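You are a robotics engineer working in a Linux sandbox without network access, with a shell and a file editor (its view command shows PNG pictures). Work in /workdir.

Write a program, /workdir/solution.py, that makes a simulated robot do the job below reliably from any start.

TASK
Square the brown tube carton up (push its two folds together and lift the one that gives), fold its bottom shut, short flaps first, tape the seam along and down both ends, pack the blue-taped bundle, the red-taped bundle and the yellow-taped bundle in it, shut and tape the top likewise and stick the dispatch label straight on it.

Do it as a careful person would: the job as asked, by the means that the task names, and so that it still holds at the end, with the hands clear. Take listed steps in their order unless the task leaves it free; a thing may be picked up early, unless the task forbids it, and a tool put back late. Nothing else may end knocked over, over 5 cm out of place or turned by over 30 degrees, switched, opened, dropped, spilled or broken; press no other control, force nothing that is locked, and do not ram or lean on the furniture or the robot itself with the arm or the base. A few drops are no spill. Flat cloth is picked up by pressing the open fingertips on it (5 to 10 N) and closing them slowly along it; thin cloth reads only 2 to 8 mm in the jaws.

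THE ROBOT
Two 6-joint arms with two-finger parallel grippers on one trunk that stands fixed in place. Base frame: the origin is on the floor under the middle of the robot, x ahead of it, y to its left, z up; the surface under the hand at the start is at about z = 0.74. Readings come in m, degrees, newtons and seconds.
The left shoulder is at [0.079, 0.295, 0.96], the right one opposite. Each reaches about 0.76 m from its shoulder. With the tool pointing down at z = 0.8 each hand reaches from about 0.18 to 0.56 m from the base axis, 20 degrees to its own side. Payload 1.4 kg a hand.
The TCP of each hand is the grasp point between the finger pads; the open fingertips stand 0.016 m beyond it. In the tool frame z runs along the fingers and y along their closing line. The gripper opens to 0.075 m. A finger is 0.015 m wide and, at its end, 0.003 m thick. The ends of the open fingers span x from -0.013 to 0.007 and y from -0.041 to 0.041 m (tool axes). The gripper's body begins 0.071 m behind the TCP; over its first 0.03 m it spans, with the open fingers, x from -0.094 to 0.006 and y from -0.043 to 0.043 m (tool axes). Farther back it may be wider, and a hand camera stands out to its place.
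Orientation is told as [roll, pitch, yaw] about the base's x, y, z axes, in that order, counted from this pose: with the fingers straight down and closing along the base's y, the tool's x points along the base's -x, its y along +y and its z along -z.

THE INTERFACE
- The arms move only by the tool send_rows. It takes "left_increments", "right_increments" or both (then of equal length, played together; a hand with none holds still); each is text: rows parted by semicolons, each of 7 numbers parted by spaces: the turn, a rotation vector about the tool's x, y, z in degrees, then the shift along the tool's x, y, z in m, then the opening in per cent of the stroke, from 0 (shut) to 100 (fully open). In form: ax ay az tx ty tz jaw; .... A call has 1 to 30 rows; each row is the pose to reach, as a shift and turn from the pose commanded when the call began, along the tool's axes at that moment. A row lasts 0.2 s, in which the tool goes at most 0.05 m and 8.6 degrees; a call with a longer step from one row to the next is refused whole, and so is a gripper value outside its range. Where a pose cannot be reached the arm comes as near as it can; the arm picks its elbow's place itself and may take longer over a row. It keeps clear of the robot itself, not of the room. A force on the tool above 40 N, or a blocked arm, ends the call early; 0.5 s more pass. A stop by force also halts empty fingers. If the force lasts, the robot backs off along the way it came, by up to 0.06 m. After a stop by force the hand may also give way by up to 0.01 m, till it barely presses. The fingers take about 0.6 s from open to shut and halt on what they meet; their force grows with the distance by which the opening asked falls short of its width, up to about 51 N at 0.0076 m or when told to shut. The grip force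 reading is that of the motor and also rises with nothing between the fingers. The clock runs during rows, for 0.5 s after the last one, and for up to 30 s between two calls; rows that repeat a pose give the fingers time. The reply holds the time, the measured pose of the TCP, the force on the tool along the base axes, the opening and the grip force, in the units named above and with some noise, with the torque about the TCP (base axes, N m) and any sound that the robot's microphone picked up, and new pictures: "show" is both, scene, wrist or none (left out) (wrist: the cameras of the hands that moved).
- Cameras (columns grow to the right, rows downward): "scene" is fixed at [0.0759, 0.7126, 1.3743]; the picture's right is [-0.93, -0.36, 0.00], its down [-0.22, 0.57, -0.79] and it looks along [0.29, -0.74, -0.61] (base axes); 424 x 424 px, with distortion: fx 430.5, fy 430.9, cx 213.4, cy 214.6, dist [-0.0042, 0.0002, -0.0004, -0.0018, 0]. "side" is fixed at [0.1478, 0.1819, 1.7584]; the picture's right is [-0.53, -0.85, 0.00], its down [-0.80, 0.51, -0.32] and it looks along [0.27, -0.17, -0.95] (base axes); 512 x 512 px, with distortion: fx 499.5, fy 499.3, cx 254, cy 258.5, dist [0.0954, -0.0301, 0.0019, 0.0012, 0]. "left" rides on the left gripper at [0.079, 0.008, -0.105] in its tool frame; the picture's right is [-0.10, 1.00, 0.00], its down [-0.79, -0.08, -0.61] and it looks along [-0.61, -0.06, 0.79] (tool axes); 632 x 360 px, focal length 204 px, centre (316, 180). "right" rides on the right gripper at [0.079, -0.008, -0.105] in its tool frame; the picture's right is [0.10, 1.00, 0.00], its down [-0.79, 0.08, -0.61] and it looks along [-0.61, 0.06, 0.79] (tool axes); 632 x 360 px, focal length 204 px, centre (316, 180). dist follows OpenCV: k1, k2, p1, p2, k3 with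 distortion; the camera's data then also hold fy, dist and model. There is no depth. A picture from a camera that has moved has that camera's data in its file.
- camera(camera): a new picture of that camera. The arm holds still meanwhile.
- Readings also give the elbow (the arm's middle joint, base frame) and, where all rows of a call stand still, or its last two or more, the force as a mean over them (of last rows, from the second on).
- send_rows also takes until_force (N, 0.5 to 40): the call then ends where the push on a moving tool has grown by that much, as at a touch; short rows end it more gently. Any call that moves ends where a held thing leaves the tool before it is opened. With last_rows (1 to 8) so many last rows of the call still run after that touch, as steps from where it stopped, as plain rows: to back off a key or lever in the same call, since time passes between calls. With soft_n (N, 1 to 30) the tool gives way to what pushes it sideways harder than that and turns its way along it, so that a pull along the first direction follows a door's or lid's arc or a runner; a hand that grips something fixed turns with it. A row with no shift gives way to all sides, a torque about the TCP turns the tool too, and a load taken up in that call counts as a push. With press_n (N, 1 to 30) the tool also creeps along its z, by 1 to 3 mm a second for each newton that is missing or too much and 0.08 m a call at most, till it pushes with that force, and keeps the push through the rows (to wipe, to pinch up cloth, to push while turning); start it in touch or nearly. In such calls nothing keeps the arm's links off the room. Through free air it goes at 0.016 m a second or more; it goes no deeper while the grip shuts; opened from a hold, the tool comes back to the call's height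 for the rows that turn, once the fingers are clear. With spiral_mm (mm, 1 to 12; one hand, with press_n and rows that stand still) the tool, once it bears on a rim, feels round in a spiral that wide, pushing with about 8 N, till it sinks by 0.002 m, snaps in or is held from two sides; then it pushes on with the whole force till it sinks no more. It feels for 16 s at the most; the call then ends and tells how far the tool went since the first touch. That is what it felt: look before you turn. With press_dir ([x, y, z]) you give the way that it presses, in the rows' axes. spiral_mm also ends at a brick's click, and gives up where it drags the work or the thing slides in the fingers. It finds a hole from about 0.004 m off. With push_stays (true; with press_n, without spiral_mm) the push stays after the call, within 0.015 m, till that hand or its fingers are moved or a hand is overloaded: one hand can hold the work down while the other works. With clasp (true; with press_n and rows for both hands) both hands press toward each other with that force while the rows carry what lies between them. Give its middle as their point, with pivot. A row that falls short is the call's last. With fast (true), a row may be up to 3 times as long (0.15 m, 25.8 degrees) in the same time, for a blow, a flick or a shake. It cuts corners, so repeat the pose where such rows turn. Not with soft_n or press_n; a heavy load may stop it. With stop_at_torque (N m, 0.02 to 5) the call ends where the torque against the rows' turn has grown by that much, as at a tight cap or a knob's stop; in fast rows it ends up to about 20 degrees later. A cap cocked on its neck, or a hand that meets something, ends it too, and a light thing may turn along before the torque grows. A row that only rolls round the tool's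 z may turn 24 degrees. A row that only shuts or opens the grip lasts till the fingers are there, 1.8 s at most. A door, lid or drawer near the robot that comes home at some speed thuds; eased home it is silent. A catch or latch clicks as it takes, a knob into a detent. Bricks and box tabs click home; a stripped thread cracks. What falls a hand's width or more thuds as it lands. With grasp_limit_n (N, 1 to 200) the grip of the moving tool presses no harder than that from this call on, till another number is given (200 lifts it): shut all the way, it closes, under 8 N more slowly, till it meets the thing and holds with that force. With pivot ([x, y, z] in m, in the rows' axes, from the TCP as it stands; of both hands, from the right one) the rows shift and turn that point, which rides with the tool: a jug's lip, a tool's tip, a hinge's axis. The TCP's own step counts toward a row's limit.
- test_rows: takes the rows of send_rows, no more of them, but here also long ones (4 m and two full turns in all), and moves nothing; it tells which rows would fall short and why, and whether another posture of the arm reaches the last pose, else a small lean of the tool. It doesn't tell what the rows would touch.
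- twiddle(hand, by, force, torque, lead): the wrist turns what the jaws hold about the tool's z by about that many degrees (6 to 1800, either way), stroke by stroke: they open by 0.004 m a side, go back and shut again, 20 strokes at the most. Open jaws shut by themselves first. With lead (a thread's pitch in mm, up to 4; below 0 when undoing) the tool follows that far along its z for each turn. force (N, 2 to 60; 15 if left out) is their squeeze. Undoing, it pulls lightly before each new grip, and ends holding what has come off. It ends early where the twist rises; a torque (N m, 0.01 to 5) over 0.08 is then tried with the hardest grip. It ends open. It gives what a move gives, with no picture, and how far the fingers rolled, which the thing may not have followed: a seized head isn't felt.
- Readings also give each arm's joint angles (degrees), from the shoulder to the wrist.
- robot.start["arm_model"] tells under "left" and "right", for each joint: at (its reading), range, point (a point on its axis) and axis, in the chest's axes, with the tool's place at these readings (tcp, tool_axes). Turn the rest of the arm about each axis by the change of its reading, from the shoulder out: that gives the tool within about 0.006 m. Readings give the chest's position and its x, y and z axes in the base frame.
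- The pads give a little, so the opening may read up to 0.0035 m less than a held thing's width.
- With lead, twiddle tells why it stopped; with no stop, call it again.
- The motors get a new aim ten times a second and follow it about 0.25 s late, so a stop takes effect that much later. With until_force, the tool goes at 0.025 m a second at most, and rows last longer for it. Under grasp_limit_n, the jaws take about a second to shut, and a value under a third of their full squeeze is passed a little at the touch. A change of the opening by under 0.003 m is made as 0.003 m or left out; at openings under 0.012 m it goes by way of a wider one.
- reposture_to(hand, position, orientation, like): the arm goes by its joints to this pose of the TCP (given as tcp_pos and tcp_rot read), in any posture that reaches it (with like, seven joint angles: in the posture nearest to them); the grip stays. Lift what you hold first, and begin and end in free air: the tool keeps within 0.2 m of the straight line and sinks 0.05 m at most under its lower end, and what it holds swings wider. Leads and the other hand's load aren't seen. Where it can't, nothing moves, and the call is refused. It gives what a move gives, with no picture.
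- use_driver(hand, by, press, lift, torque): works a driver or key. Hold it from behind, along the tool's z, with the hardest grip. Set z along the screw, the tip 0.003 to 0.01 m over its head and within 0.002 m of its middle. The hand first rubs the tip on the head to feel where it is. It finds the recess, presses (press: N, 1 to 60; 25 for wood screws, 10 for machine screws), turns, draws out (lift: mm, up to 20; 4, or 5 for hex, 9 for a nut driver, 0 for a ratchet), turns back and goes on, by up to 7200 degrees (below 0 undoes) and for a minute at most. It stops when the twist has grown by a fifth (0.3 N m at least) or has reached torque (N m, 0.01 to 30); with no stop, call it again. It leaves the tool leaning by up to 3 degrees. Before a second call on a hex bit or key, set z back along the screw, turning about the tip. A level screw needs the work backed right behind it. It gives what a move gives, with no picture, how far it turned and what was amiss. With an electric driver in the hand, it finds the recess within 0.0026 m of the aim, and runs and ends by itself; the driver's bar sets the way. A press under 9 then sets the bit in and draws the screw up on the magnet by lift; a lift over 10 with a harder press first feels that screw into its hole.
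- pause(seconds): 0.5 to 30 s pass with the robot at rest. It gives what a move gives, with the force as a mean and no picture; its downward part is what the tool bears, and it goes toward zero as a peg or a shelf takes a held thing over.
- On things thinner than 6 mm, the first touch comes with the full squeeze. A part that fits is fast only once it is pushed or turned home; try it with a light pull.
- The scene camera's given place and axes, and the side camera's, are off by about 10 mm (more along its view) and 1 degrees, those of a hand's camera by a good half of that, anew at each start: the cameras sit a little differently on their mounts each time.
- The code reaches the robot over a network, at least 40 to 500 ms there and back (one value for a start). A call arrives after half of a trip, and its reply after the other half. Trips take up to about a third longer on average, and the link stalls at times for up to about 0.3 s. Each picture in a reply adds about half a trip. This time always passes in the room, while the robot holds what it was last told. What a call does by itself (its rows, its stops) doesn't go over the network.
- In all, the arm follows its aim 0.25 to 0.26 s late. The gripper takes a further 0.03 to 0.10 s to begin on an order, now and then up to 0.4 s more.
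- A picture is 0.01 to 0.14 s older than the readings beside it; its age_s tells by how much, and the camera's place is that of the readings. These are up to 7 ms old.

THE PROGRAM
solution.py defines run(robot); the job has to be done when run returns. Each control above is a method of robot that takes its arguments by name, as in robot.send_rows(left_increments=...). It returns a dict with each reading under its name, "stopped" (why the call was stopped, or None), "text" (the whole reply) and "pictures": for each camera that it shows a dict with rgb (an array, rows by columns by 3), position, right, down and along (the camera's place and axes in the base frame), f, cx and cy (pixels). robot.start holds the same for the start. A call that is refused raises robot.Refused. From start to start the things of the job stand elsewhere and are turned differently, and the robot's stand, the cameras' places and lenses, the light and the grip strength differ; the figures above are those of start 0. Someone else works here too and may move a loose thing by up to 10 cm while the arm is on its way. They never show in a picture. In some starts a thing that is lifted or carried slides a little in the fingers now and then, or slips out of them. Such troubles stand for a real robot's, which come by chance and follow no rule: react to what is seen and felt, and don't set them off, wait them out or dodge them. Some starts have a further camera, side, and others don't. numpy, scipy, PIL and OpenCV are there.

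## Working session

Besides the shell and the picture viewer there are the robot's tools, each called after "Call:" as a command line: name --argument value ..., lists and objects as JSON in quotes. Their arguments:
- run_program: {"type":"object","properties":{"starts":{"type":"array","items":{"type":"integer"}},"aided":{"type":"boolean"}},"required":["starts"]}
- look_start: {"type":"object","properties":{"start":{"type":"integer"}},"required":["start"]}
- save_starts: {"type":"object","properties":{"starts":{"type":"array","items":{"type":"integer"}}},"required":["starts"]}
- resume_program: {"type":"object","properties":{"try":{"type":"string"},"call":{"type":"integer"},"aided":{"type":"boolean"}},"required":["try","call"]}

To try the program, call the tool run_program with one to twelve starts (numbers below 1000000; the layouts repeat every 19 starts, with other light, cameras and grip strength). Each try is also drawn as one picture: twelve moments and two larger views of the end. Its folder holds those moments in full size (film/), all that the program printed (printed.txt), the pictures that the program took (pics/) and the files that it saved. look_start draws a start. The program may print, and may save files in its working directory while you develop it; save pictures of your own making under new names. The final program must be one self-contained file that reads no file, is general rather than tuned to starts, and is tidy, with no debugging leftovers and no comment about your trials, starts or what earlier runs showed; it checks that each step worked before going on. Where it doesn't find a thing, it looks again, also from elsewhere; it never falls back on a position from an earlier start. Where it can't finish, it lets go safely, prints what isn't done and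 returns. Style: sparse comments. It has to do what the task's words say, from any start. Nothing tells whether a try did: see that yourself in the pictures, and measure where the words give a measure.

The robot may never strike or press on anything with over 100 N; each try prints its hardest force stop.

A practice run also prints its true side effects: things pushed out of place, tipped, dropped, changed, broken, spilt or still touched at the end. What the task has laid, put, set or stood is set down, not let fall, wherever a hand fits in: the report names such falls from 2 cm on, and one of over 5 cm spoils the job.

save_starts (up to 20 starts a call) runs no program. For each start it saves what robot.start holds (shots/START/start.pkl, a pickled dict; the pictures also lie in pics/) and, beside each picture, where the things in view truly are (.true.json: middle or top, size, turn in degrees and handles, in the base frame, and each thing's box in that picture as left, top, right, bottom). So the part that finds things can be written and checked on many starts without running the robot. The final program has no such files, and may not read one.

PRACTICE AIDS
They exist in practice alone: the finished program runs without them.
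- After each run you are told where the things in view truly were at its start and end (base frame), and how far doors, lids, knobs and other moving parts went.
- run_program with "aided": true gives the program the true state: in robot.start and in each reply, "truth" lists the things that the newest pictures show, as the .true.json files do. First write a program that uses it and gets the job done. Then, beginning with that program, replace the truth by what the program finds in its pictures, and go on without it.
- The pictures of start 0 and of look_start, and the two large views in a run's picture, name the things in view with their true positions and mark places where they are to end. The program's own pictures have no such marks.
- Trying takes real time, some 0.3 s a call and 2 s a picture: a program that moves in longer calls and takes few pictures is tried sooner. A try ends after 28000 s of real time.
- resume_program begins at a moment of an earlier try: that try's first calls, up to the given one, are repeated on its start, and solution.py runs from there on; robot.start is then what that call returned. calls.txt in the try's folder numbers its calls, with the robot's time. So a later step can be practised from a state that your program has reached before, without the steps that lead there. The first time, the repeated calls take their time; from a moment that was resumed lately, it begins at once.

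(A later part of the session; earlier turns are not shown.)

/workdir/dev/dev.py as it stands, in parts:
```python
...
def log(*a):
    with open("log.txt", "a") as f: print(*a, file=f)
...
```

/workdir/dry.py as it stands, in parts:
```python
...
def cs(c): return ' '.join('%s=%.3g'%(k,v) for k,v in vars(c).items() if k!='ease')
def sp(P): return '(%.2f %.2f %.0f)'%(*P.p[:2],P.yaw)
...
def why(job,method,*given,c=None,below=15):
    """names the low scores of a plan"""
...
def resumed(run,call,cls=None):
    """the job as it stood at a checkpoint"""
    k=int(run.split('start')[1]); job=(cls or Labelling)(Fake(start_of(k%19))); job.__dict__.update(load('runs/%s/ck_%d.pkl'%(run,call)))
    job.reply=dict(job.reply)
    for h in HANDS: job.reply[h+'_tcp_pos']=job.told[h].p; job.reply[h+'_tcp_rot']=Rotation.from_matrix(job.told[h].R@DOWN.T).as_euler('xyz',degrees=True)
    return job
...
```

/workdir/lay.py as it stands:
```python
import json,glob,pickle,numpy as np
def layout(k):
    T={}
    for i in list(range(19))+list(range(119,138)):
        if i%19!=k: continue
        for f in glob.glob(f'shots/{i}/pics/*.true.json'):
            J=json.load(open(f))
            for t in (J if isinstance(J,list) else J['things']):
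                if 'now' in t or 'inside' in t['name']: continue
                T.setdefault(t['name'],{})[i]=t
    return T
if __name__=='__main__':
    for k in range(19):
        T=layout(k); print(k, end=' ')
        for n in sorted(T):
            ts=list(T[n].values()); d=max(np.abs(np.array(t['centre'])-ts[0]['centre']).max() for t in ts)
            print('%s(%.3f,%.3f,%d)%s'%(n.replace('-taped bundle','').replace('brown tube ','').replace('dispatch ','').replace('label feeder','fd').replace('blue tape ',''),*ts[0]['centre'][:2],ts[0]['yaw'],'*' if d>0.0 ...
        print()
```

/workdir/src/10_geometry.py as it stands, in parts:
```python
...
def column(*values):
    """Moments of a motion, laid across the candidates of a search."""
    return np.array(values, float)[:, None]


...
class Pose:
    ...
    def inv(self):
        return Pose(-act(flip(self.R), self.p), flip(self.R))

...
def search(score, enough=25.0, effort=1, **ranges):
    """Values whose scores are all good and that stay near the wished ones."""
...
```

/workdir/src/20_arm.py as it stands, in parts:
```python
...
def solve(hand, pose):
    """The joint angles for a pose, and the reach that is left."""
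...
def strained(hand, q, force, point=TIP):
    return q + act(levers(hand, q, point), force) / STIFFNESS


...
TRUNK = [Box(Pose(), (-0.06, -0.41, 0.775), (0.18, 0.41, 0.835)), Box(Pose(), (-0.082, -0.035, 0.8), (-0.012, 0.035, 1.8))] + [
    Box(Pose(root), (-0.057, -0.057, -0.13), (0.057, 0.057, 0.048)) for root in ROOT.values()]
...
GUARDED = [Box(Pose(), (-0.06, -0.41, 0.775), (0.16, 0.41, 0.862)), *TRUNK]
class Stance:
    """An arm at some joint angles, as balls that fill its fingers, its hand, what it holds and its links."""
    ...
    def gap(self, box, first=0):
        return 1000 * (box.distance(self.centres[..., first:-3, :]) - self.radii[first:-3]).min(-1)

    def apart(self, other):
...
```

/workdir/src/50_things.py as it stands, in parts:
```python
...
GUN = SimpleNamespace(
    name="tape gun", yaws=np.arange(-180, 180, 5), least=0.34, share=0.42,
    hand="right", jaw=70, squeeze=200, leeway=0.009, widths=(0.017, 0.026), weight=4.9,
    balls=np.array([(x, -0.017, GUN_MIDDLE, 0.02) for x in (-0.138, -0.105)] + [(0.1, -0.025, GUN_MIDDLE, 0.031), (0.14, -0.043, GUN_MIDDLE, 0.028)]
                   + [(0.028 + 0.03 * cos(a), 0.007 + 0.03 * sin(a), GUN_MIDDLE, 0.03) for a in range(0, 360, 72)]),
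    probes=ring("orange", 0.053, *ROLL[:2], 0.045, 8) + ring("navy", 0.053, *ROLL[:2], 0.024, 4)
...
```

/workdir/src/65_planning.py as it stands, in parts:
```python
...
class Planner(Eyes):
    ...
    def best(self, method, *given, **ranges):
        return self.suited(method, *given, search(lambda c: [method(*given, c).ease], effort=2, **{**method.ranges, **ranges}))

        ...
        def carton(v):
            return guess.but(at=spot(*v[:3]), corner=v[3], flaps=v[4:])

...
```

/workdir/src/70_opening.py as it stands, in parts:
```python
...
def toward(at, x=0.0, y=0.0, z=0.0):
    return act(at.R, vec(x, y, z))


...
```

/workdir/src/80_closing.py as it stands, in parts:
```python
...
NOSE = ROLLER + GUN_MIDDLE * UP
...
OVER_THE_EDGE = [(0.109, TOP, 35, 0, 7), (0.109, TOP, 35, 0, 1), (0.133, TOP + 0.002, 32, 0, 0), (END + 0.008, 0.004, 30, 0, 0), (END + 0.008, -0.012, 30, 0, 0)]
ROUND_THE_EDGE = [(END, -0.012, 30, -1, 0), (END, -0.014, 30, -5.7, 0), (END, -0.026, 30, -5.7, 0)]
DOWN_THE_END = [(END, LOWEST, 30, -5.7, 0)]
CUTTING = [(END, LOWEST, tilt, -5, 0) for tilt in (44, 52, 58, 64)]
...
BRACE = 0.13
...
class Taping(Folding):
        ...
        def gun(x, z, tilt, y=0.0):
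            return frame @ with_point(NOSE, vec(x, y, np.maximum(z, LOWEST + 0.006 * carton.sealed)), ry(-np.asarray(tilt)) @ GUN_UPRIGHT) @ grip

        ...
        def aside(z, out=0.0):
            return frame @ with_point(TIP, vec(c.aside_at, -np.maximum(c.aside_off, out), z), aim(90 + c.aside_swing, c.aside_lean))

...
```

```bash
cd /workdir && cat src/30_motion.py
```

```text
# ---------------------------------------------------------------- motion

class Arms:
    """Moves the arms in true coordinates: the joints' offsets are taken off orders and put on readings."""

    def __init__(self, robot):
        self.robot, self.reply = robot, robot.start
        self.offset = {hand: np.zeros(6) for hand in HANDS}
        self.told = {hand: self.reading(hand) for hand in HANDS}
        self.jaw = {hand: min(100.0, 100 * self.width(hand) / STROKE) for hand in HANDS}
        self.held = {hand: NOTHING for hand in HANDS}
        self.load = {hand: (0.0, TIP) for hand in HANDS}
        self.adrift, self.sounds, self.beyond = set(HANDS), [], MOST_BEYOND
        self.boxes = {"trunk": GUARDED}

    def reading(self, hand):
        R = Rotation.from_euler("xyz", self.reply[hand + "_tcp_rot"], degrees=True).as_matrix()
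        return Pose(self.reply[hand + "_tcp_pos"], R @ DOWN)

    def width(self, hand):
        return self.reply[hand + "_width"]

    def true_joints(self, hand, pose):
        q = solve(hand, pose)[0] + self.offset[hand]
        return q + sag(hand, q)

    def hold(self, hand, grip=Pose(), balls=NOTHING, weight=0.0):
        """Notes what the hand carries: the tool's pose and some balls, both in the thing's axes."""
        self.held[hand] = np.column_stack([grip.inv() @ balls[:, :3], balls[:, 3]])
        self.load[hand] = (weight, grip.inv() @ vec(0, 0, 0.025))

    def give(self, hand, q):
        weight, middle = self.load[hand]
        return act(levers(hand, q, middle), weight * UP) / STIFFNESS

    def orders(self, hand, path):
        """What to command for a path; each joint is aimed a little beyond its goal, to make up for its friction."""
        before, lag = self.true_joints(hand, self.reading(hand)), 0.0
        for q in [solve(hand, pose)[0] for part in path for pose in part.listed()]:
            before, lag = q, np.clip(lag + 6 * (q - before), -1, 1)
            yield tool_at(hand, np.clip(q + lag * FRICTION_LAG + self.give(hand, q) - sag(hand, q) - self.offset[hand], LOW + 0.5, HIGH - 0.5))

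    def tool(self, hand):
        return tool_at(hand, self.true_joints(hand, self.reading(hand)))

    def aimed_joints(self, hand):
        q = self.true_joints(hand, self.told[hand])
        return q - self.give(hand, q)

    def aimed(self, hand):
        return tool_at(hand, self.aimed_joints(hand))

    def felt(self, hand, point=TIP):
        """The force with which that point of the tool pushes, from how far the joints give."""
        q = self.true_joints(hand, self.reading(hand))
        give = (self.aimed_joints(hand) - q) / LAG_SPREAD
        return np.linalg.lstsq(levers(hand, q, point) / (STIFFNESS * LAG_SPREAD)[:, None], give, rcond=None)[0]

    def stance(self, hand, pose=None, jaw=0.0, held=NOTHING):
        if pose is None:
            return Stance(hand, self.true_joints(hand, self.reading(hand)), self.jaw[hand], self.held[hand])
        q, reach = solve(hand, pose)
        return Stance(hand, q, jaw, held, reach)

    def obstacles(self, *without):
        return [box for name, group in self.boxes.items() if name not in without for box in group]

    def ease(self, *stances, beside=None, touch=(), avoid=(), without=()):
        """The least gap in mm, where a degree to a joint's limit counts as three; the fingers may touch some boxes."""
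        boxes = self.obstacles("carton", *without)
        scores = [stances[0].apart(other) for other in (*stances[1:], beside) if other]
        for s in stances:
            q = s.q - self.offset[s.hand]
            scores += [5 + 3 * np.minimum(q - LOW, HIGH - q).min(-1), 4 + 1500 * s.reach]
            scores += [s.gap(box) for box in (*boxes, *avoid)] + [s.gap(box, FINGERS) for box in (TABLE_TOP, *touch)]
        return least(*scores)

    def send(self, rows, again=2, **options):
        count = len(next(iter(rows.values())))
        for first in range(0, count, 30):
            parts, texts = {hand: todo[first:first + 30] for hand, todo in rows.items()}, {}
            for hand, part in parts.items():
                steps = self.told[hand].inv() @ stacked([pose for pose, _ in part])
                texts[hand + "_increments"] = ";".join("%.3f %.3f %.3f %.5f %.5f %.5f %.1f" % (*turn, *shift, jaw)
                                                       for turn, shift, (_, jaw) in zip(rotvec(steps.R), steps.p, part))
            self.reply = self.robot.send_rows(**texts, **options)
            self.sounds += re.findall(r"\w+", "".join(re.findall("heard:(.*)", self.reply["text"])))
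            for hand, part in parts.items():
                self.told[hand], self.jaw[hand] = part[-1]
            if self.reply["stopped"] or "out of reach" in self.reply["text"]:
                self.told.update({hand: self.reading(hand) for hand in rows})
                self.adrift.update(HANDS)
                if "robot's body" in self.reply["text"] and self.boxes["trunk"][0].half[0] < GUARDED[0].half[0] + 0.01:
                    self.boxes["trunk"] = [Box(box.pose, -box.half - 0.004, box.half + 0.004) for box in self.boxes["trunk"]]
                stop = re.search(r"row (\d+) \((\w+) hand\): the (force|held thing)", self.reply["stopped"] or "")
                if again and stop and (stop[2] not in rows if stop[3] == "force" else self.jaw[stop[2]] > 20):
                    return self.carry_on({hand: todo[first + int(stop[1]) - 1:] for hand, todo in rows.items()}, again - 1, **options)
                raise Trouble("a move was cut short (%s)" % (self.reply["stopped"] or "out of reach"))

    def carry_on(self, rows, again, **options):
        """A jolt on a hand that holds something down, or card that slips from open fingers, relaxes both arms; they take their orders up again."""
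        orders = {hand: [rows[hand][0][0] if hand in rows else self.told[hand]] for hand in HANDS}
        self.told = {hand: self.reading(hand) for hand in HANDS}
        self.send(self.rows(orders, 0.06, 20), again)
        self.send(rows, again, **options)

    def rows(self, orders, speed, turn, jaw=None):
        paths, rows = {hand: [self.told[hand], *path] for hand, path in orders.items()}, {hand: [] for hand in orders}
        for k in range(1, max(map(len, paths.values()))):
            legs = {hand: (path[min(k, len(path)) - 1], path[min(k, len(path) - 1)]) for hand, path in paths.items()}
            far, turned = np.max([a.gap(b) for a, b in legs.values()], 0)
            count = max(1, math.ceil(5 * max(far / speed, turned / turn)))
            for hand, (a, b) in legs.items():
                opening = (jaw or {}).get(hand, self.jaw[hand])
                rows[hand] += [(pose, opening) for pose in a.blend(b, np.arange(1, count + 1) / count).listed()]
        return rows

    def move(self, speed=0.1, turn=30.0, jaw=None, **paths):
        """The hands pass their poses in step."""
        self.send(self.rows({hand: self.orders(hand, path if isinstance(path, list) else [path]) for hand, path in paths.items()}, speed, turn, jaw))

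    def grip(self, hand, jaw, force=200):
        if jaw != self.jaw[hand]:
            self.send({hand: [(self.told[hand], jaw)]}, grasp_limit_n=force)

    def exact(self, tolerance=0.0012, speed=0.05, **poses):
        """Brings the tools closely to their poses in free air."""
        for _ in range(3):
            if poses:
                self.move(speed, **poses)
            poses = {hand: pose for hand, pose in poses.items() if (np.abs(self.tool(hand).p - pose.p) > tolerance).any()}

    def feel_table(self, **poses):
        """Presses fingertips lightly on the table. Gives for each hand how much higher than reckoned it meets it."""
        self.move(0.05, **{hand: [pose.moved(z=0.008), pushing(hand, pose, -3 * UP)] for hand, pose in poses.items()})
        errors = {hand: (self.tool(hand) @ TIP - pose @ TIP)[2] for hand, pose in poses.items()}
        return {hand: error if -0.007 < error < 0.014 else 0.0 for hand, error in errors.items()}

    def bear_down(self, hand, most, beside=None, slant=0.0):
        """Presses where the fingers stand, as hard as the soft arm can without counting as blocked or as about to meet the robot.

        The robot judges both by the commanded poses; beside is the other hand's path meanwhile."""
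        def commanded(hand, path):
            return stacked(list(self.orders(hand, [path])))

        pushes = pushing(hand, self.tool(hand), np.arange(3, most + 0.1, 0.5)[:, None] * (slant - UP))
        orders = commanded(hand, pushes)
        arm = self.stance(hand, Pose(orders.p[:, None], orders.R[:, None]), self.jaw[hand])
        gaps = [arm.gap(box) for box in self.boxes["trunk"]] + ([arm.apart(self.stance(OTHER[hand], commanded(OTHER[hand], beside), 30))] if beside else [])
        allowed = (np.transpose(self.reading(hand).gap(orders)) < self.beyond).all(1) & (np.hstack(gaps).min(1) > 2)
        try:
            self.move(0.08, **{hand: pushes.listed()[max(0, np.cumprod(allowed).sum() - 1)]})
        except Trouble:
            self.beyond = 0.92 * self.beyond
            raise

    def settle(self, *hands):
        """After a stop the commanded pose is known only roughly; an absolute order settles it."""
        for hand in hands:
            self.told[hand] = self.reading(hand)
            try:
                self.reply = self.robot.reposture_to(hand=hand, position=list(self.reply[hand + "_tcp_pos"]),
                                                     orientation=list(self.reply[hand + "_tcp_rot"]),
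                                                     like=list(self.reply[hand + "_joint angles"]))
                self.adrift.discard(hand)
            except self.robot.Refused:
                pass

    def go(self, hand, goal, speed=0.24, without=()):
        """Travels to a pose round whatever is in the way."""
        if hand in self.adrift:
            self.settle(hand)
        other = self.stance(OTHER[hand])
        boxes = [TABLE_TOP, *self.obstacles(*without)]

        def clearance(q):
            s, read = Stance(hand, q, self.jaw[hand], self.held[hand]), q - self.offset[hand]
            return np.min([6 * np.minimum(read - LOW, HIGH - read).min(-1), s.apart(other)] + [s.gap(box) for box in boxes], 0)

        for gap in (25, 12, 4):
            way = route(clearance, self.stance(hand).q, solve(hand, goal)[0], gap)
            if way:
                break
        else:
            raise Trouble("no way for the %s hand" % hand)
        poses, speed = [], min(speed, 0.15) if self.load[hand][0] else speed
        for a, b in zip(way, way[1:]):
            fine = np.linspace(a, b, 21)
            far, turned = 20 * np.max(tool_at(hand, fine[:-1]).gap(tool_at(hand, fine[1:])), 1)
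            count = max(1, math.ceil(max(far / 0.19, turned / 33) / speed))
            poses += [tool_at(hand, np.linspace(a, b, count + 1)[1:]), tool_at(hand, b)]
        self.move(0.245, 42, **{hand: poses[:-1]})
```

```bash
cd /workdir && cat > ez.py <<'EOF'
import sys,re,glob
for b in sys.argv[1:]:
  for L in sorted(glob.glob('runs/%s_*/**/log.txt'%b,recursive=True)):
    name=L.split('/')[1]; seq=None; out=[]
    for l in open(L):
        if 'LAY_TAPE' in l: seq=[]; out.append((l.split()[0],seq))
        m=re.search(r'true \[\s*(-?\d+)\s+(-?\d+)\s+(-?\d+)\] h(\d+) n\[\s*(-?\d+)\s+(-?\d+)\] \| est \[\s*(-?\d+)\s+(-?\d+)\s+(-?\d+)\].*l\[.*?\] \[\s*(\S+)\s+(\S+)\s+(-?[\d.]+)\s*\]',l)
        if m and seq is not None: seq.append([float(x) for x in m.groups()])
        elif seq and 'heard' in l: seq[-1].append(l.split('heard:')[1].strip().replace('rip','r').replace('snap','s').replace(', ',''))
    for n,seq in out:
        k=[i for i,s in enumerate(seq) if s[0]>141 and s[2]<10 and s[3]<40]
        if not k: print(name,n,'-'); continue
        k=k[0]
        print(name[4:].replace('start',''),n,'H%2.0f'%-seq[k][11],' | '.join('%3.0f %3.0f/%3.0f n%.0f'%(s[0],s[2],s[8],s[4]) for s in seq[k+1:k+6]))
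EOF
python3 ez.py 154 152 146 | cut -c1-150
```

```text
124 308 H11 144  -9/-13 n0 | 135  -7/-11 n1 | 135  -1/ -8 n4 | 135 -12/-18 n4 | 135 -42/-49 n4
124 623 H 4 149 -10/-12 n0 | 135  -5/ -7 n1 | 114  20/ 15 n6 |  99  18/ 14 n8 |  87  19/ 13 n9
124 710 H 4 150 -10/-12 n1 | 134  -4/ -7 n2 | 109  24/ 16 n8 |  96  19/ 14 n9 |  84  18/ 13 n10
124 793 H 4 149  -9/-12 n1 | 136  -6/ -8 n1 | 135  -5/-11 n2 | 136 -16/-20 n1 | 134 -40/-46 n1
124 874 H 4 149  -9/-11 n1 | 135  -4/ -7 n1 | 135  -6/-11 n1 | 135 -15/-20 n1 | 135 -41/-47 n1
103 334 H16 151  -9/-10 n-2 | 136  -9/ -9 n0 | 135  -9/ -9 n0 | 135 -18/-19 n0 | 135 -52/-53 n0
103 635 H14 148 -10/-11 n0 | 135  -9/-10 n0 | 134  -8/ -9 n1 | 136 -22/-20 n1 | 135 -48/-47 n0
104 289 H15 155   0/  5 n0 | 155 -16/-11 n0 | 141 -14/ -8 n1 | 135 -13/ -8 n2 | 134 -23/-20 n2
104 602 H14 146 -19/-14 n0 | 135 -16/-10 n1 | 133 -16/-12 n1 | 135 -29/-24 n1 | 135 -56/-51 n2
105 310 H15 144 -11/-13 n-1 | 137  -8/ -9 n-1 | 137 -11/-12 n0 | 135 -22/-24 n-1 | 136 -54/-56 n0
105 686 H 4 148  -9/-12 n2 | 135  -6/ -7 n2 | 128  12/  7 n4 | 100  19/ 16 n8 |  89  17/ 15 n9
105 772 H 4 151  -9/-11 n1 | 137  -5/ -7 n2 | 135  -5/-12 n2 | 136 -12/-18 n2 | 135 -39/-45 n1
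106 308 H15 140  -1/ -8 n1 | 134   0/ -8 n2 | 135 -10/-17 n2 | 135 -43/-49 n2 | 135 -44/-51 n1
106 688 H14 143   0/ -6 n0 | 136  -2/ -6 n2 | 135 -11/-17 n2 | 136 -38/-43 n2 | 134 -37/-45 n1
107 313 H16 153  -9/-10 n-1 | 140 -10/ -9 n1 | 135 -10/ -8 n2 | 135 -18/-17 n2 | 135 -52/-51 n2
107 604 H15 151 -11/-10 n-1 | 136 -12/-10 n1 | 136 -12/-10 n1 | 135 -23/-20 n1 | 137 -49/-46 n1
152_start108 281 -
108 632 H 4 153  -7/-12 n0 | 135  -4/ -8 n1 | 135  -4/ -7 n2 | 134 -12/-17 n2 | 135 -40/-44 n2
109 340 H14 153  -5/-10 n-1 | 138  -3/ -7 n0 | 136  -5/ -7 n1 | 136 -17/-19 n1 | 136 -52/-52 n1
109 693 H14 131  16/ 11 n0 | 151  22/ 18 n0 | 160   7/  6 n0 | 161  -8/-11 n0 | 143  -2/ -5 n1
152_start110 322 -
110 367 H14 149 -15/-10 n1 | 135 -14/ -9 n2 | 133 -16/-11 n3 | 133 -26/-21 n3 | 135 -56/-51 n3
110 665 H13 147 -14/-11 n1 | 136 -16/-11 n1 | 136 -17/-12 n2 | 135 -28/-23 n2 | 135 -51/-47 n2
111 299 H15 150 -14/-10 n1 | 137 -12/ -7 n2 | 134 -12/ -8 n3 | 134 -23/-20 n3 | 134 -55/-52 n3
111 575 H14 149 -17/-12 n1 | 134 -13/-10 n2 | 136 -15/-10 n3 | 134 -25/-22 n3 | 135 -49/-45 n3
112 325 H16 150  -9/-10 n-1 | 135  -7/ -9 n1 | 135 -10/-10 n1 | 135 -21/-21 n1 | 134 -52/-52 n1
112 412 H16 148  -6/ -9 n-1 | 133  -6/ -9 n0 | 134 -10/-10 n1 | 134 -19/-18 n1 | 134 -52/-52 n1
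112 703 H15 153 -11/-12 n1 | 135  -5/ -7 n2 | 136 -10/ -9 n2 | 137 -23/-21 n2 | 136 -46/-45 n2
113 298 H16 153 -12/-11 n0 | 139 -10/ -7 n1 | 135 -13/ -9 n2 | 135 -24/-20 n2 | 134 -55/-52 n2
113 619 H13 147 -15/-11 n0 | 136 -13/ -8 n1 | 134 -14/-10 n1 | 134 -26/-22 n1 | 135 -53/-49 n1
114 312 H17 156 -13/ -9 n1 | 140 -12/ -7 n3 | 134 -11/ -7 n4 | 135 -23/-18 n4 | 134 -53/-50 n4
114 614 H14 148 -13/ -9 n2 | 135 -14/-10 n2 | 136 -15/-10 n3 | 137 -27/-21 n3 | 135 -53/-47 n3
100 296 H16 148  -9/ -9 n-2 | 136 -10/ -8 n0 | 135 -12/ -9 n0 | 135 -19/-17 n0 | 134 -50/-49 n0
146_start100 384 -
100 409 H15 151 -12/-10 n-1 | 135 -10/ -8 n0 | 134 -10/ -8 n1 | 135 -21/-18 n1 | 134 -51/-49 n1
100 687 H15 150 -12/-10 n1 | 136 -11/ -8 n1 | 135 -11/ -9 n2 | 135 -21/-19 n2 | 136 -47/-45 n2
101 318 H16 151  -9/-11 n1 | 135  -5/ -6 n2 | 135  -9/ -9 n2 | 136 -21/-21 n2 | 134 -51/-52 n2
101 614 H14 150  -9/-10 n1 | 136  -8/ -8 n2 | 134 -10/-10 n3 | 135 -22/-22 n3 | 136 -47/-47 n3
102 310 H15 134  -4/ -7 n3 | 135 -10/-11 n3 | 134 -18/-20 n3 | 134 -50/-51 n3 | 133 -50/-53 n2
102 397 H16 136  -7/-10 n2 | 135  -7/-11 n2 | 134 -17/-20 n3 | 134 -50/-52 n3 | 134 -51/-53 n2
102 689 H14 156 -10/-12 n1 | 139  -8/-11 n3 | 135  -9/-11 n4 | 135 -21/-22 n4 | 135 -46/-48 n4
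146_start91 318 -
92 323 H15 150 -13/ -9 n1 | 136 -12/ -9 n3 | 135 -14/ -9 n3 | 135 -24/-20 n3 | 135 -55/-52 n3
92 612 H14 150 -16/-10 n2 | 134 -13/-10 n3 | 135 -14/-11 n3 | 134 -26/-22 n3 | 135 -52/-47 n3
93 311 H15 152  -8/-11 n-2 | 136  -6/ -8 n0 | 135  -9/ -9 n1 | 134 -16/-18 n1 | 135 -49/-50 n0
146_start93 661 -
93 686 H14 153  -9/-11 n0 | 134  -4/ -6 n1 | 135  -7/ -8 n2 | 135 -17/-18 n2 | 134 -44/-45 n2
94 318 H16 155 -11/-11 n-1 | 141  -7/ -7 n0 | 134  -8/ -9 n2 | 135 -20/-19 n2 | 134 -51/-51 n1
94 686 H14 153 -12/-12 n1 | 135  -6/ -6 n2 | 135 -11/ -9 n2 | 135 -21/-19 n2 | 135 -48/-47 n2
96 293 H17 156  -8/-10 n0 | 142 -10/-10 n1 | 135  -7/ -8 n2 | 135 -18/-19 n2 | 134 -50/-50 n2
96 659 H13 156 -10/-13 n0 | 137  -5/ -7 n1 | 136  -7/ -8 n2 | 135 -17/-19 n2 | 135 -44/-46 n2
97 498 H15 150  -8/-10 n-1 | 136  -7/ -8 n1 | 135  -8/ -9 n1 | 135 -18/-17 n1 | 135 -51/-51 n1
97 915 H14 151  -9/-10 n-1 | 134  -6/ -9 n0 | 134  -8/ -9 n1 | 134 -19/-20 n1 | 135 -46/-46 n1
98 401 H14 148 -12/ -8 n0 | 133 -13/ -9 n1 | 132 -14/ -9 n2 | 134 -23/-17 n2 | 134 -53/-49 n2
98 765 H14 147 -15/-11 n0 | 135 -13/-10 n1 | 136 -16/-10 n1 | 135 -25/-21 n2 | 135 -50/-46 n2
99 335 H15 149  -6/ -9 n-1 | 136  -5/ -8 n0 | 135  -7/ -9 n0 | 136 -18/-20 n1 | 136 -50/-52 n0
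99 629 H14 149  -6/-10 n0 | 135  -7/-11 n2 | 134  -8/-11 n2 | 133 -18/-22 n2 | 134 -44/-47 n2
99 712 H14 146  -8/-11 n0 | 134  -8/ -9 n0 | 133  -9/-11 n1 | 133 -19/-21 n1 | 135 -46/-47 n0
```

```bash
cd /workdir; cat dry.py | head -50
```

```text
"""offline: plans only, truth layouts"""
from lib import *
from lay import layout
GUNS={0:(0.343,-0.448,5),3:(0.772,-0.074,50),10:(0.343,-0.498,5),11:(0.736,-0.109,50),12:(0.343,-0.598,5),14:(0.343,-0.478,5),15:(0.493,-0.498,5),16:(0.493,-0.498,5),17:(0.393,-0.498,5)}
def world(k,cls):
    job=cls(Fake(start_of(k))); T={n:list(v.values())[0] for n,v in layout(k).items()}
    g=T.get('blue tape gun'); g=(*g['centre'][:2],g['yaw']) if g else GUNS[k]; job.note(GUN,g); F=spot(g[0],g[1],g[2]-5)
    for b in BUNDLES: t=T[b.name.replace(' ','-taped ')]; job.note(b,(*t['centre'][:2],t['yaw']+90))
    t=T['dispatch label']; job.note(LABEL,(*t['centre'][:2],t['yaw']+90))
    t=T.get('leaflet'); L=spot(*t['centre'][:2],t['yaw']+90) if t and t['centre'][0]>0.3 else F.along(0.32,0.5); L=L.along(-0.096); job.note(LEAFLET,(*L.p[:2],L.yaw))
    job.table=Box(F,(-0.21,-0.23,-1),(0.42,0.82,1)); job.boxes['walls']=[Box(F,(0.4,-2,-1),(1,2,1)),Box(F,(-2,-2,-1),(2,-0.21,1))]
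    cells=PLAN+UP*TABLE; m=np.uint8((job.table.distance(cells)<0.005)|(Box(F,(-0.6,0.82,-1),(0.42,1.4,1)).distance(cells)<0.005)&(PLAN[...,0]>0.19))
    job.footing=CELL*(cv2.distanceTransform(m,cv2.DIST_L2,3)-cv2.distanceTransform(1-m,cv2.DIST_L2,3))
    t=T['brown tube carton']; job.place(Lying(spot(*t['centre'][:2],t['yaw']),2)); return job
def cs(c): return ' '.join('%s=%.3g'%(k,v) for k,v in vars(c).items() if k!='ease')
def sp(P): return '(%.2f %.2f %.0f)'%(*P.p[:2],P.yaw)
def parked(job,out):
    for b in sorted(BUNDLES,key=lambda b:-norm(job.at[b.name].p-job.carton.at.p)):
        m=job.best(job.taking,job.at[b.name],b,job.carton); goal=job.parking_place(b,m.grip)
        if goal: job.note(b,(*goal.p[:2],goal.yaw)); out.append('%s %.0f l%.0f>%s'%(b.name[0],m.ease,m.c.lean,sp(goal)))
        else: out.append('%s stays %s'%(b.name[0],[int(np.min(x)) for x in job.parking(job.at[b.name],b,m.grip)]))
PARAMS=0
def why(job,method,*given,c=None,below=15):
    """names the low scores of a plan"""
    c=c or job.best(method,*given).c; found=[]; n=[0]; cls=type(job)
    def add(name,s):
        s=np.ravel(s)
        if s.min()<below: found.append('%d:%s@%d=%.0f'%(n[0],name,s.argmin(),s.min()))
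    def ball(s,b,first=0):
        d=b.distance(s.centres[...,first:-3,:])-s.radii[first:-3]; return first+d.reshape(-1,d.shape[-1]).min(0).argmin()
    def ease(*st,beside=None,touch=(),avoid=(),without=()):
        n[0]+=1
        for o in (*st[1:],beside):
            if o: add('apart',st[0].apart(o))
        for s in st:
            h=s.hand[0].upper(); q=s.q-job.offset[s.hand]; lim=np.minimum(q-LOW,HIGH-q)
            add(h+'q%d'%(1+lim.reshape(-1,6).min(0).argmin()),5+3*lim.min(-1)); add(h+'reach',4+1500*s.reach)
            for name,g in job.boxes.items():
                if name not in ('carton',*without):
                    for i,b in enumerate(g): add('%s.%d-%s%d'%(h,ball(s,b),name.split()[0],i),s.gap(b))
            for i,b in enumerate(avoid): add('%s.%d-avoid%d'%(h,ball(s,b),i),s.gap(b))
            for i,b in enumerate((TABLE_TOP,*touch)): add('%s.%d-%s'%(h,ball(s,b,FINGERS),'touch%d'%(i-1) if i else 'table'),s.gap(b,FINGERS))
        return cls.ease(job,*st,beside=beside,touch=touch,avoid=avoid,without=without)
    def room(box,without=()):
        n[0]+=1; keep=job.boxes
        for name,g in keep.items():
            if name not in ('carton',*without): job.boxes={name:g}; add('room-'+name.split()[0],cls.room(job,box))
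        job.boxes=keep; return cls.room(job,box,without)
    def support(box): add('support',15+cls.support(job,box)); return cls.support(job,box)
    job.ease,job.room,job.support=ease,room,support
```

```bash
cd /workdir && sed -n 50,80p dry.py; cat lib.py | head -40; cat dev/dev.py | head -70
```

```text
    job.ease,job.room,job.support=ease,room,support
    try: m=method(*given,c)
    finally: del job.ease,job.room,job.support
    return '%s %.0f %s%s'%(method.__name__,np.min(m.ease),'[%s] '%cs(c) if PARAMS else '',' '.join(sorted(found,key=lambda f:float(f.split('=')[1]))[:4]))
def resumed(run,call,cls=None):
    """the job as it stood at a checkpoint"""
    k=int(run.split('start')[1]); job=(cls or Labelling)(Fake(start_of(k%19))); job.__dict__.update(load('runs/%s/ck_%d.pkl'%(run,call)))
    job.reply=dict(job.reply)
    for h in HANDS: job.reply[h+'_tcp_pos']=job.told[h].p; job.reply[h+'_tcp_rot']=Rotation.from_matrix(job.told[h].R@DOWN.T).as_euler('xyz',degrees=True)
    return job
def views_of(job,path):
    out=[]
    for d in load(path):
        v=object.__new__(View); v.__dict__.update(d); out.append(job.develop(v))
    return out
import glob as _g
for _f in sorted(_g.glob('/workdir/src/*.py'))+['/workdir/dev/dev.py']: exec(compile(open(_f).read(),_f,'exec'))
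class Fake:
    class Refused(Exception): pass
    def __init__(self,start): self.start=start
def start_of(n): return pickle.load(open('/workdir/shots/%d/start.pkl'%n,'rb'))
def draw(v,shapes,name='',dim=True):
    im=np.uint8(np.clip((v.raw*v.gain)[...,::-1],0,255)).copy()
    if dim:
        m=cv2.resize(np.uint8(v.front<3),None,fx=4,fy=4,interpolation=cv2.INTER_NEAREST)[:im.shape[0],:im.shape[1]]
        im[:m.shape[0],:m.shape[1]][(m-cv2.erode(m,np.ones((3,3),np.uint8)))>0]=(255,0,255)
    for col,sol in shapes:
        s=outline(v,sol)
        if len(s):
            for p in v.project(between(np.vstack(sol),s)): cv2.circle(im,tuple(np.round(p).astype(int)),1,(0,255,0),-1)
    cv2.putText(im,name,(5,15),0,0.5,(0,255,255)); return im
def sheet(ims,cols,out='/workdir/v/m.png',scale=1):
    H=max(i.shape[0] for i in ims); W=max(i.shape[1] for i in ims); ims=[np.pad(i,((0,H-i.shape[0]),(0,W-i.shape[1]),(0,0))) for i in ims]
    ims+=[ims[0]*0]*(-len(ims)%cols); cv2.imwrite(out,cv2.resize(np.vstack([np.hstack(ims[i:i+cols]) for i in range(0,len(ims),cols)]),None,fx=scale,fy=scale,interpolation=cv2.INTER_AREA))


# ======================= development aids
import pickle, time, sys, zlib, base64
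np.set_printoptions(precision=3, suppress=True, linewidth=200)
TRUTH = {}
STD = ("time_s", "left_", "right_", "chest ", "left joints allow", "right joints allow", "stops so far", "taken")
class Spy:
    def __init__(self, robot, n=0):
        self.r = robot; self.start = robot.start; self.Refused = robot.Refused; self.n = n; self.t = 0; self.eat(robot.start)
    def eat(self, r):
        t = r.get("truth") or []
        if isinstance(t, dict): t = t.get("things", t)
        for x in t: TRUTH[x["name"]] = dict(x, n=self.n)
        self.t = r.get("time_s", self.t)
    def __getattr__(self, name):
        f = getattr(self.r, name)
        def g(**kw):
            self.n += 1
            try: r = f(**kw)
            except self.Refused as e: log("   <%d %s> REFUSED %s" % (self.n, name, e)); raise
            self.eat(r)
            extra = [l for l in r["text"].split("\n") if l and not l.startswith(STD)]
            if extra: log("   <%d %s> %s" % (self.n, name, " | ".join(extra)[:130]))
            return r
        return g
def log(*a):
    with open("log.txt", "a") as f: print(*a, file=f)
def show(P):
    return "(%.4f %.4f %.4f|%.1f)" % (*P.p, P.yaw)
def state_of(job):
    return {k: v for k, v in job.__dict__.items() if k not in ("robot", "reply", "first_views", "views")}
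def plain(views):
    return [{k: v for k, v in view.__dict__.items() if k not in ("rgb", "tints", "front")} for view in views]
def pack(o):
    if isinstance(o, (Pose, Box)) or type(o).__name__ in ("Carton", "Lying"): return ("@", type(o).__name__, pack(o.__dict__))
    if isinstance(o, dict): return {k: pack(v) for k, v in o.items()}
    if isinstance(o, list): return [pack(v) for v in o]
    return o
def unpack(o):
    if isinstance(o, tuple) and len(o) == 3 and isinstance(o[0], str) and o[0] == "@":
        x = object.__new__(globals()[o[1]]); x.__dict__.update(unpack(o[2])); return x
    if isinstance(o, dict): return {k: unpack(v) for k, v in o.items()}
    if isinstance(o, list): return [unpack(v) for v in o]
    return o
def save(name, o): pickle.dump(pack(o), open(name, "wb"))
def load(name): return unpack(pickle.load(open(name, "rb")))
```

```bash
cd /workdir && cat > q1.py <<'EOF'
from dry import *
import sys
for run,call in (('154_start124',623),('154_start124',874),('152_start105',686),('152_start108',632),('152_start110',665),('154_start124',308)):
    job=resumed(run,call); carton=job.carton
    m=job.best(job.taping,carton); c=m.c
    print(run,call,sp(carton.at),why(job,job.taping,carton,c=c,below=20),cs(c))
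    usual=job.grips[GUN.name]
    way=OVER_THE_EDGE+ROUND_THE_EDGE+DOWN_THE_END+CUTTING
    x,z,tilt,along,down=[column(*v) for v in zip(*way)]
    right=strained("right",solve("right",m.gun(x,z,tilt))[0],toward(carton.at,along,0,-down),usual.inv()@NOSE)
    for F in (3,8,12,16):
        left=Stance("left",strained("left",solve("left",m.aside(0))[0],F*toward(carton.at,BRACE,0,-1)),0)
        print('  F',F,np.round(Stance("right",right,29).apart(left).ravel()).astype(int),'trunk',np.round(left.gap(TRUNK[0])),np.round(left.gap(GUARDED[0])))
EOF
./py q1.py 2>&1 | cut -c1-250; sed -n 1,182p src/20_arm.py | grep -n "GUARDED\|TRUNK\|MOST_BEYOND\|def apart" 
```

```text
154_start124 623 (0.34 -0.16 117) taping -0 2:R.37-trunk2@4=1 2:apart@3=3 2:R.20-trunk0@4=7 1:R.24-label1@0=11 lean=1.04 astride_at=0.0635 astride_swing=-2.58 astride_lean=42.6 aside_at=0.0339 aside_off=0.0264 aside_swing=44.1 aside_lean=64.8
  F 3 [25 25  4  2 10 21 39 43 53 54 43 41 41] trunk 150.0 164.0
  F 8 [22 21  1 -1  7 18 36 42 51 48 39 38 40] trunk 136.0 154.0
  F 12 [19 18 -1 -2  5 15 33 40 49 44 36 37 38] trunk 126.0 146.0
  F 16 [16 15 -3 -4  4 13 30 39 47 40 35 35 37] trunk 117.0 137.0
154_start124 874 (0.35 -0.19 118) taping -2 1:R.23-label1@1=-2 2:apart@5=4 2:R.20-trunk0@4=6 2:R.33-trunk2@3=9 lean=0.289 astride_at=0.0607 astride_swing=-0.602 astride_lean=43.7 aside_at=0.0138 aside_off=0.0233 aside_swing=46.8 aside_lean=53.9
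  F 3 [30 30 14  8 16 24 42 49 66 70 51 40 34] trunk 164.0 176.0
  F 8 [26 26 10  4 11 19 37 45 62 61 42 32 26] trunk 148.0 164.0
  F 12 [23 23  7  1  8 16 33 41 58 54 36 27 22] trunk 137.0 156.0
  F 16 [20 20  4 -1  5 13 29 37 55 48 33 25 21] trunk 127.0 147.0
152_start105 686 (0.34 -0.17 115) taping 3 2:apart@2=4 2:R.20-trunk0@4=8 2:R.37-trunk2@4=10 1:apart@3=11 lean=-1.66 astride_at=0.06 astride_swing=-2 astride_lean=40.8 aside_at=0.0362 aside_off=0.0307 aside_swing=47 aside_lean=66
  F 3 [25 25  4  2 11 21 37 45 55 46 37 37 40] trunk 153.0 167.0
  F 8 [21 21  0 -2  9 17 34 42 53 40 33 34 36] trunk 139.0 157.0
  F 12 [18 18 -2 -5  6 14 31 40 51 36 31 32 35] trunk 129.0 149.0
  F 16 [15 15 -4 -7  3 11 29 37 49 33 30 30 35] trunk 120.0 140.0
152_start108 632 (0.38 -0.15 122) taping 3 2:apart@3=4 2:R.20-trunk0@4=6 lean=1.62 astride_at=0.0623 astride_swing=-1.87 astride_lean=43.2 aside_at=0.0113 aside_off=0.0263 aside_swing=49.2 aside_lean=56.4
  F 3 [37 31 12  9 18 26 45 53 71 66 48 39 34] trunk 186.0 200.0
  F 8 [32 27  9  5 14 22 40 49 67 57 39 31 27] trunk 170.0 187.0
  F 12 [29 24  7  2 11 18 36 45 64 50 34 27 24] trunk 159.0 178.0
  F 16 [26 21  4  0  8 15 32 41 60 45 30 24 23] trunk 148.0 168.0
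152_start110 665 (0.47 -0.08 144) taping 22  lean=0.433 astride_at=0.0626 astride_swing=-1.99 astride_lean=48.3 aside_at=0.0037 aside_off=0.0216 aside_swing=34.4 aside_lean=49
  F 3 [71 58 47 45 50 54 64 70 86 87 83 73 57] trunk 252.0 235.0
  F 8 [68 56 46 44 48 51 60 66 81 83 76 66 51] trunk 236.0 230.0
  F 12 [66 54 45 42 47 49 58 64 78 80 71 60 48] trunk 223.0 226.0
  F 16 [64 52 44 41 45 48 55 61 75 76 66 54 43] trunk 211.0 222.0
154_start124 308 (0.33 -0.29 124) taping 16 2:R.32-trunk2@3=17 2:apart@5=19 lean=-0.857 astride_at=0.0599 astride_swing=-2.54 astride_lean=46.4 aside_at=0.000574 aside_off=0.0239 aside_swing=41.4 aside_lean=64.4
  F 3 [ 61  58  57  59  69  75  83  89 104  75  63  56  51] trunk 168.0 178.0
  F 8 [58 57 48 50 59 65 75 81 95 68 59 56 52] trunk 148.0 158.0
  F 12 [55 55 42 43 52 57 70 75 89 64 57 56 55] trunk 133.0 145.0
  F 16 [49 49 36 37 45 50 64 69 83 63 57 55 55] trunk 118.0 134.0
20:MOST_BEYOND = vec(0.115, 21.0)
109:TRUNK = [Box(Pose(), (-0.06, -0.41, 0.775), (0.18, 0.41, 0.835)), Box(Pose(), (-0.082, -0.035, 0.8), (-0.012, 0.035, 1.8))] + [
112:GUARDED = [Box(Pose(), (-0.06, -0.41, 0.775), (0.16, 0.41, 0.862)), *TRUNK]
132:    def apart(self, other):
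```

```bash
cd /workdir && grep -n "def route" -A42 src/10_geometry.py src/20_arm.py | cut -d- -f3- | cut -c1-170; cat t3.py | cut -c1-260
```

```text
src/20_arm.py:142:def route(clearance, a, b, gap):
    """Joint angles that lead from a to b clear of everything, or None. A tree of short legs grows from each end."""
    rng, ends = np.random.default_rng(gap), [(q, clearance(q) - 2) for q in (a, b)]

    def far(u, v):
        return norm((u - v) * SWEEP)

    def free(q):
        return clearance(q) > np.minimum(gap, np.minimum(*[there + 0.1 * far(q, end) for end, there in ends]))

    def open_between(u, v):
        return free(np.linspace(u, v, 2 + int(far(u, v) / 6))).all()

    def back(nodes, parents, k):
        return [nodes[k], *back(nodes, parents, parents[k])] if k else [nodes[0]]

    def tightened(way):
        ahead, way = [point for u, v in zip(way, way[1:]) for point in ((u + v) / 2, v)], way[:1]
        while ahead:
            skip = next((n for n in range(len(ahead) - 1, 0, -1) if open_between(way[-1], ahead[n])), 0)
            way, ahead = [*way, ahead[skip]], ahead[skip + 1:]
        return way

    if open_between(a, b):
        return [a, b]
    trees = [(a[None], [0]), (b[None], [0])]
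    for step in range(160):
        (nodes, parents), (others, _) = trees[step % 2], trees[1 - step % 2]
        wanted = np.arange(len(others))[-16:]
        strays = np.vstack([nodes, others])[rng.integers(len(nodes) + len(others), size=32)] + rng.normal(size=(32, 6)) * rng.choice((30, 90), (32, 1)) / SWEEP
        aims = np.vstack([others[wanted], strays])
        nearest = far(aims[:, None], nodes).argmin(1)
        length = far(aims, nodes[nearest])
        legs = nodes[nearest] + (aims - nodes[nearest]) * (np.minimum(1, 90 / (length + 1e-9)) * column(*np.arange(1, 16) / 15))[..., None]
        reached = np.cumprod(free(legs), 0).sum(0)
        for k in np.flatnonzero(((reached == 15) & (length < 90))[:len(wanted)]):
            way = back(nodes, parents, nearest[k])[::-1] + back(*trees[1 - step % 2], wanted[k])
            return tightened(tightened(tightened(way)[::-1])[::-1])[::-1 if step % 2 else 1]
        grown = np.flatnonzero(reached > 2)
        trees[step % 2] = np.vstack([nodes, legs[reached[grown] - 1, grown]]), [*parents, *nearest[grown]]
    return None
from dry import *
from multiprocessing import Pool
class Dry(Labelling):
    def say(s,name,method,*given,**r):
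        m=s.best(method,*given,**r); s.out.append('%s %.0f'%(name,m.ease))
        if m.ease<LOWEST: s.out.append('{'+why(s,method,*given,c=m.c)+'}')
        if m.ease<-7: raise Trouble('no room')
        return m
    n=0
    def free_hands(s):
        s.n+=1; s.out.append('TROUBLE(%d) 0'%s.n)
        if s.n>2: raise KeyError('stuck')
    def locate(s,*a): pass
    def slide(s,goal): s.say('slide'+sp(goal),s.sliding,s.carton,goal); s.place(s.carton.but(at=goal))
    def crack(s): s.say('crack',s.cracking,s.carton); s.cracked=True
    def square(s): s.say('sq',s.squaring,s.carton); s.place(s.carton.but(corner=88))
    def stand(s,hand,goal):
        s.say('stand'+hand[0]+sp(goal),s.standing,s.carton,hand,goal); s.place(Carton(goal,90,(0,0,0,5) if s.carton.sealed else (0,5,0,0),s.carton.sealed))
    def crease(s,k): s.say('cr',s.creasing,s.carton,k); s.bend(**{SIDES[k]:52})
    def trap(s): s.say('trap',s.trapping,s.carton); s.bend(left=86,right=86,far=32)
    def roll_in(s,k,h): s.say('roll'+h[0],s.rolling,s.carton,k,h); s.bend(**{SIDES[k]:30})
    def haul(s,k,h,goal): s.say('haul%d%s'%(k,h[0])+sp(goal),s.hauling,s.carton,k,h,goal); s.place(s.carton.but(at=goal))
    def spread(s,k,h): s.say('spread%d'%k+h[0],s.spreading,s.carton,k,h); s.bend(**{SIDES[k]:-5})
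    def flatten(s): s.say('flat',s.flattening,s.carton); s.bend(near=50,far=50)
    def turn_gun(s,goal): s.homes.setdefault(GUN.name,s.at[GUN.name]); s.say('gun'+sp(goal),s.turning,s.at[GUN.name],goal); s.note(GUN,(*goal.p[:2],goal.yaw))
    def lift(s,th,method,*g,**r): s.lean=s.say('lift',method,s.at[th.name],*g,**r).c.lean
    def lay_tape(s): s.say('tape',s.taping,s.carton,lean=s.lean); s.place(s.carton.but(flaps=SHUT)); s.strip_whole=True
    def topple(s): s.place(s.say('topple',s.toppling,s.carton).lying)
    def put_in(s,b,slot): s.say('take',s.taking,s.at[b.name],b,s.carton,lean=(0,0,0)); slot or s.say('pack',s.packing,s.carton); s.packed.append(b.name); del s.boxes[b.name]
    def take_label(s,hand,m): s.say('label'+hand[0],s.labelling,s.carton,hand); return True
    def lay_label(s,hand,m): s.label='laid'
    def wipe(s,place): s.say('wipe',s.wiping,s.carton,max(HANDS,key=lambda h:s.best(s.wiping,s.carton,h,place).ease),place); s.label='rubbed down'
    def rest(s,*a): pass
    def stick(s): s.label,s.label_grip,s.deeper="on feeder",{},0; s.persist(lambda: s.label=="rubbed down",s.advance_label,8)
def one(k):
    t=time.time(); job=world(k,Dry); job.out=[]; parked(job,[])
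    try:
        job.square_up(); job.stand_up(); job.close(); job.turn_over(); job.stand_up(job.packing); job.pack(); job.close(); job.stick(); job.finish()
    except KeyError: job.out.append('STUCK')
    o=job.out
    if SHORT: o=[x for x in o if x[0]=='{' or x=='STUCK' or '(' in x and SHORT<2 or float(x.split()[-1])<6]
    return '%d: '%k+' '.join(o)+' %.0fs'%(time.time()-t)
import os
LOWEST=int(os.environ.get('LOW',0)); SHORT=int(os.environ.get('SHORT',2))
if __name__=='__main__':
    for s in Pool(2).imap(one,[int(a) for a in sys.argv[1:]] or range(19)): print(s,flush=True)
```

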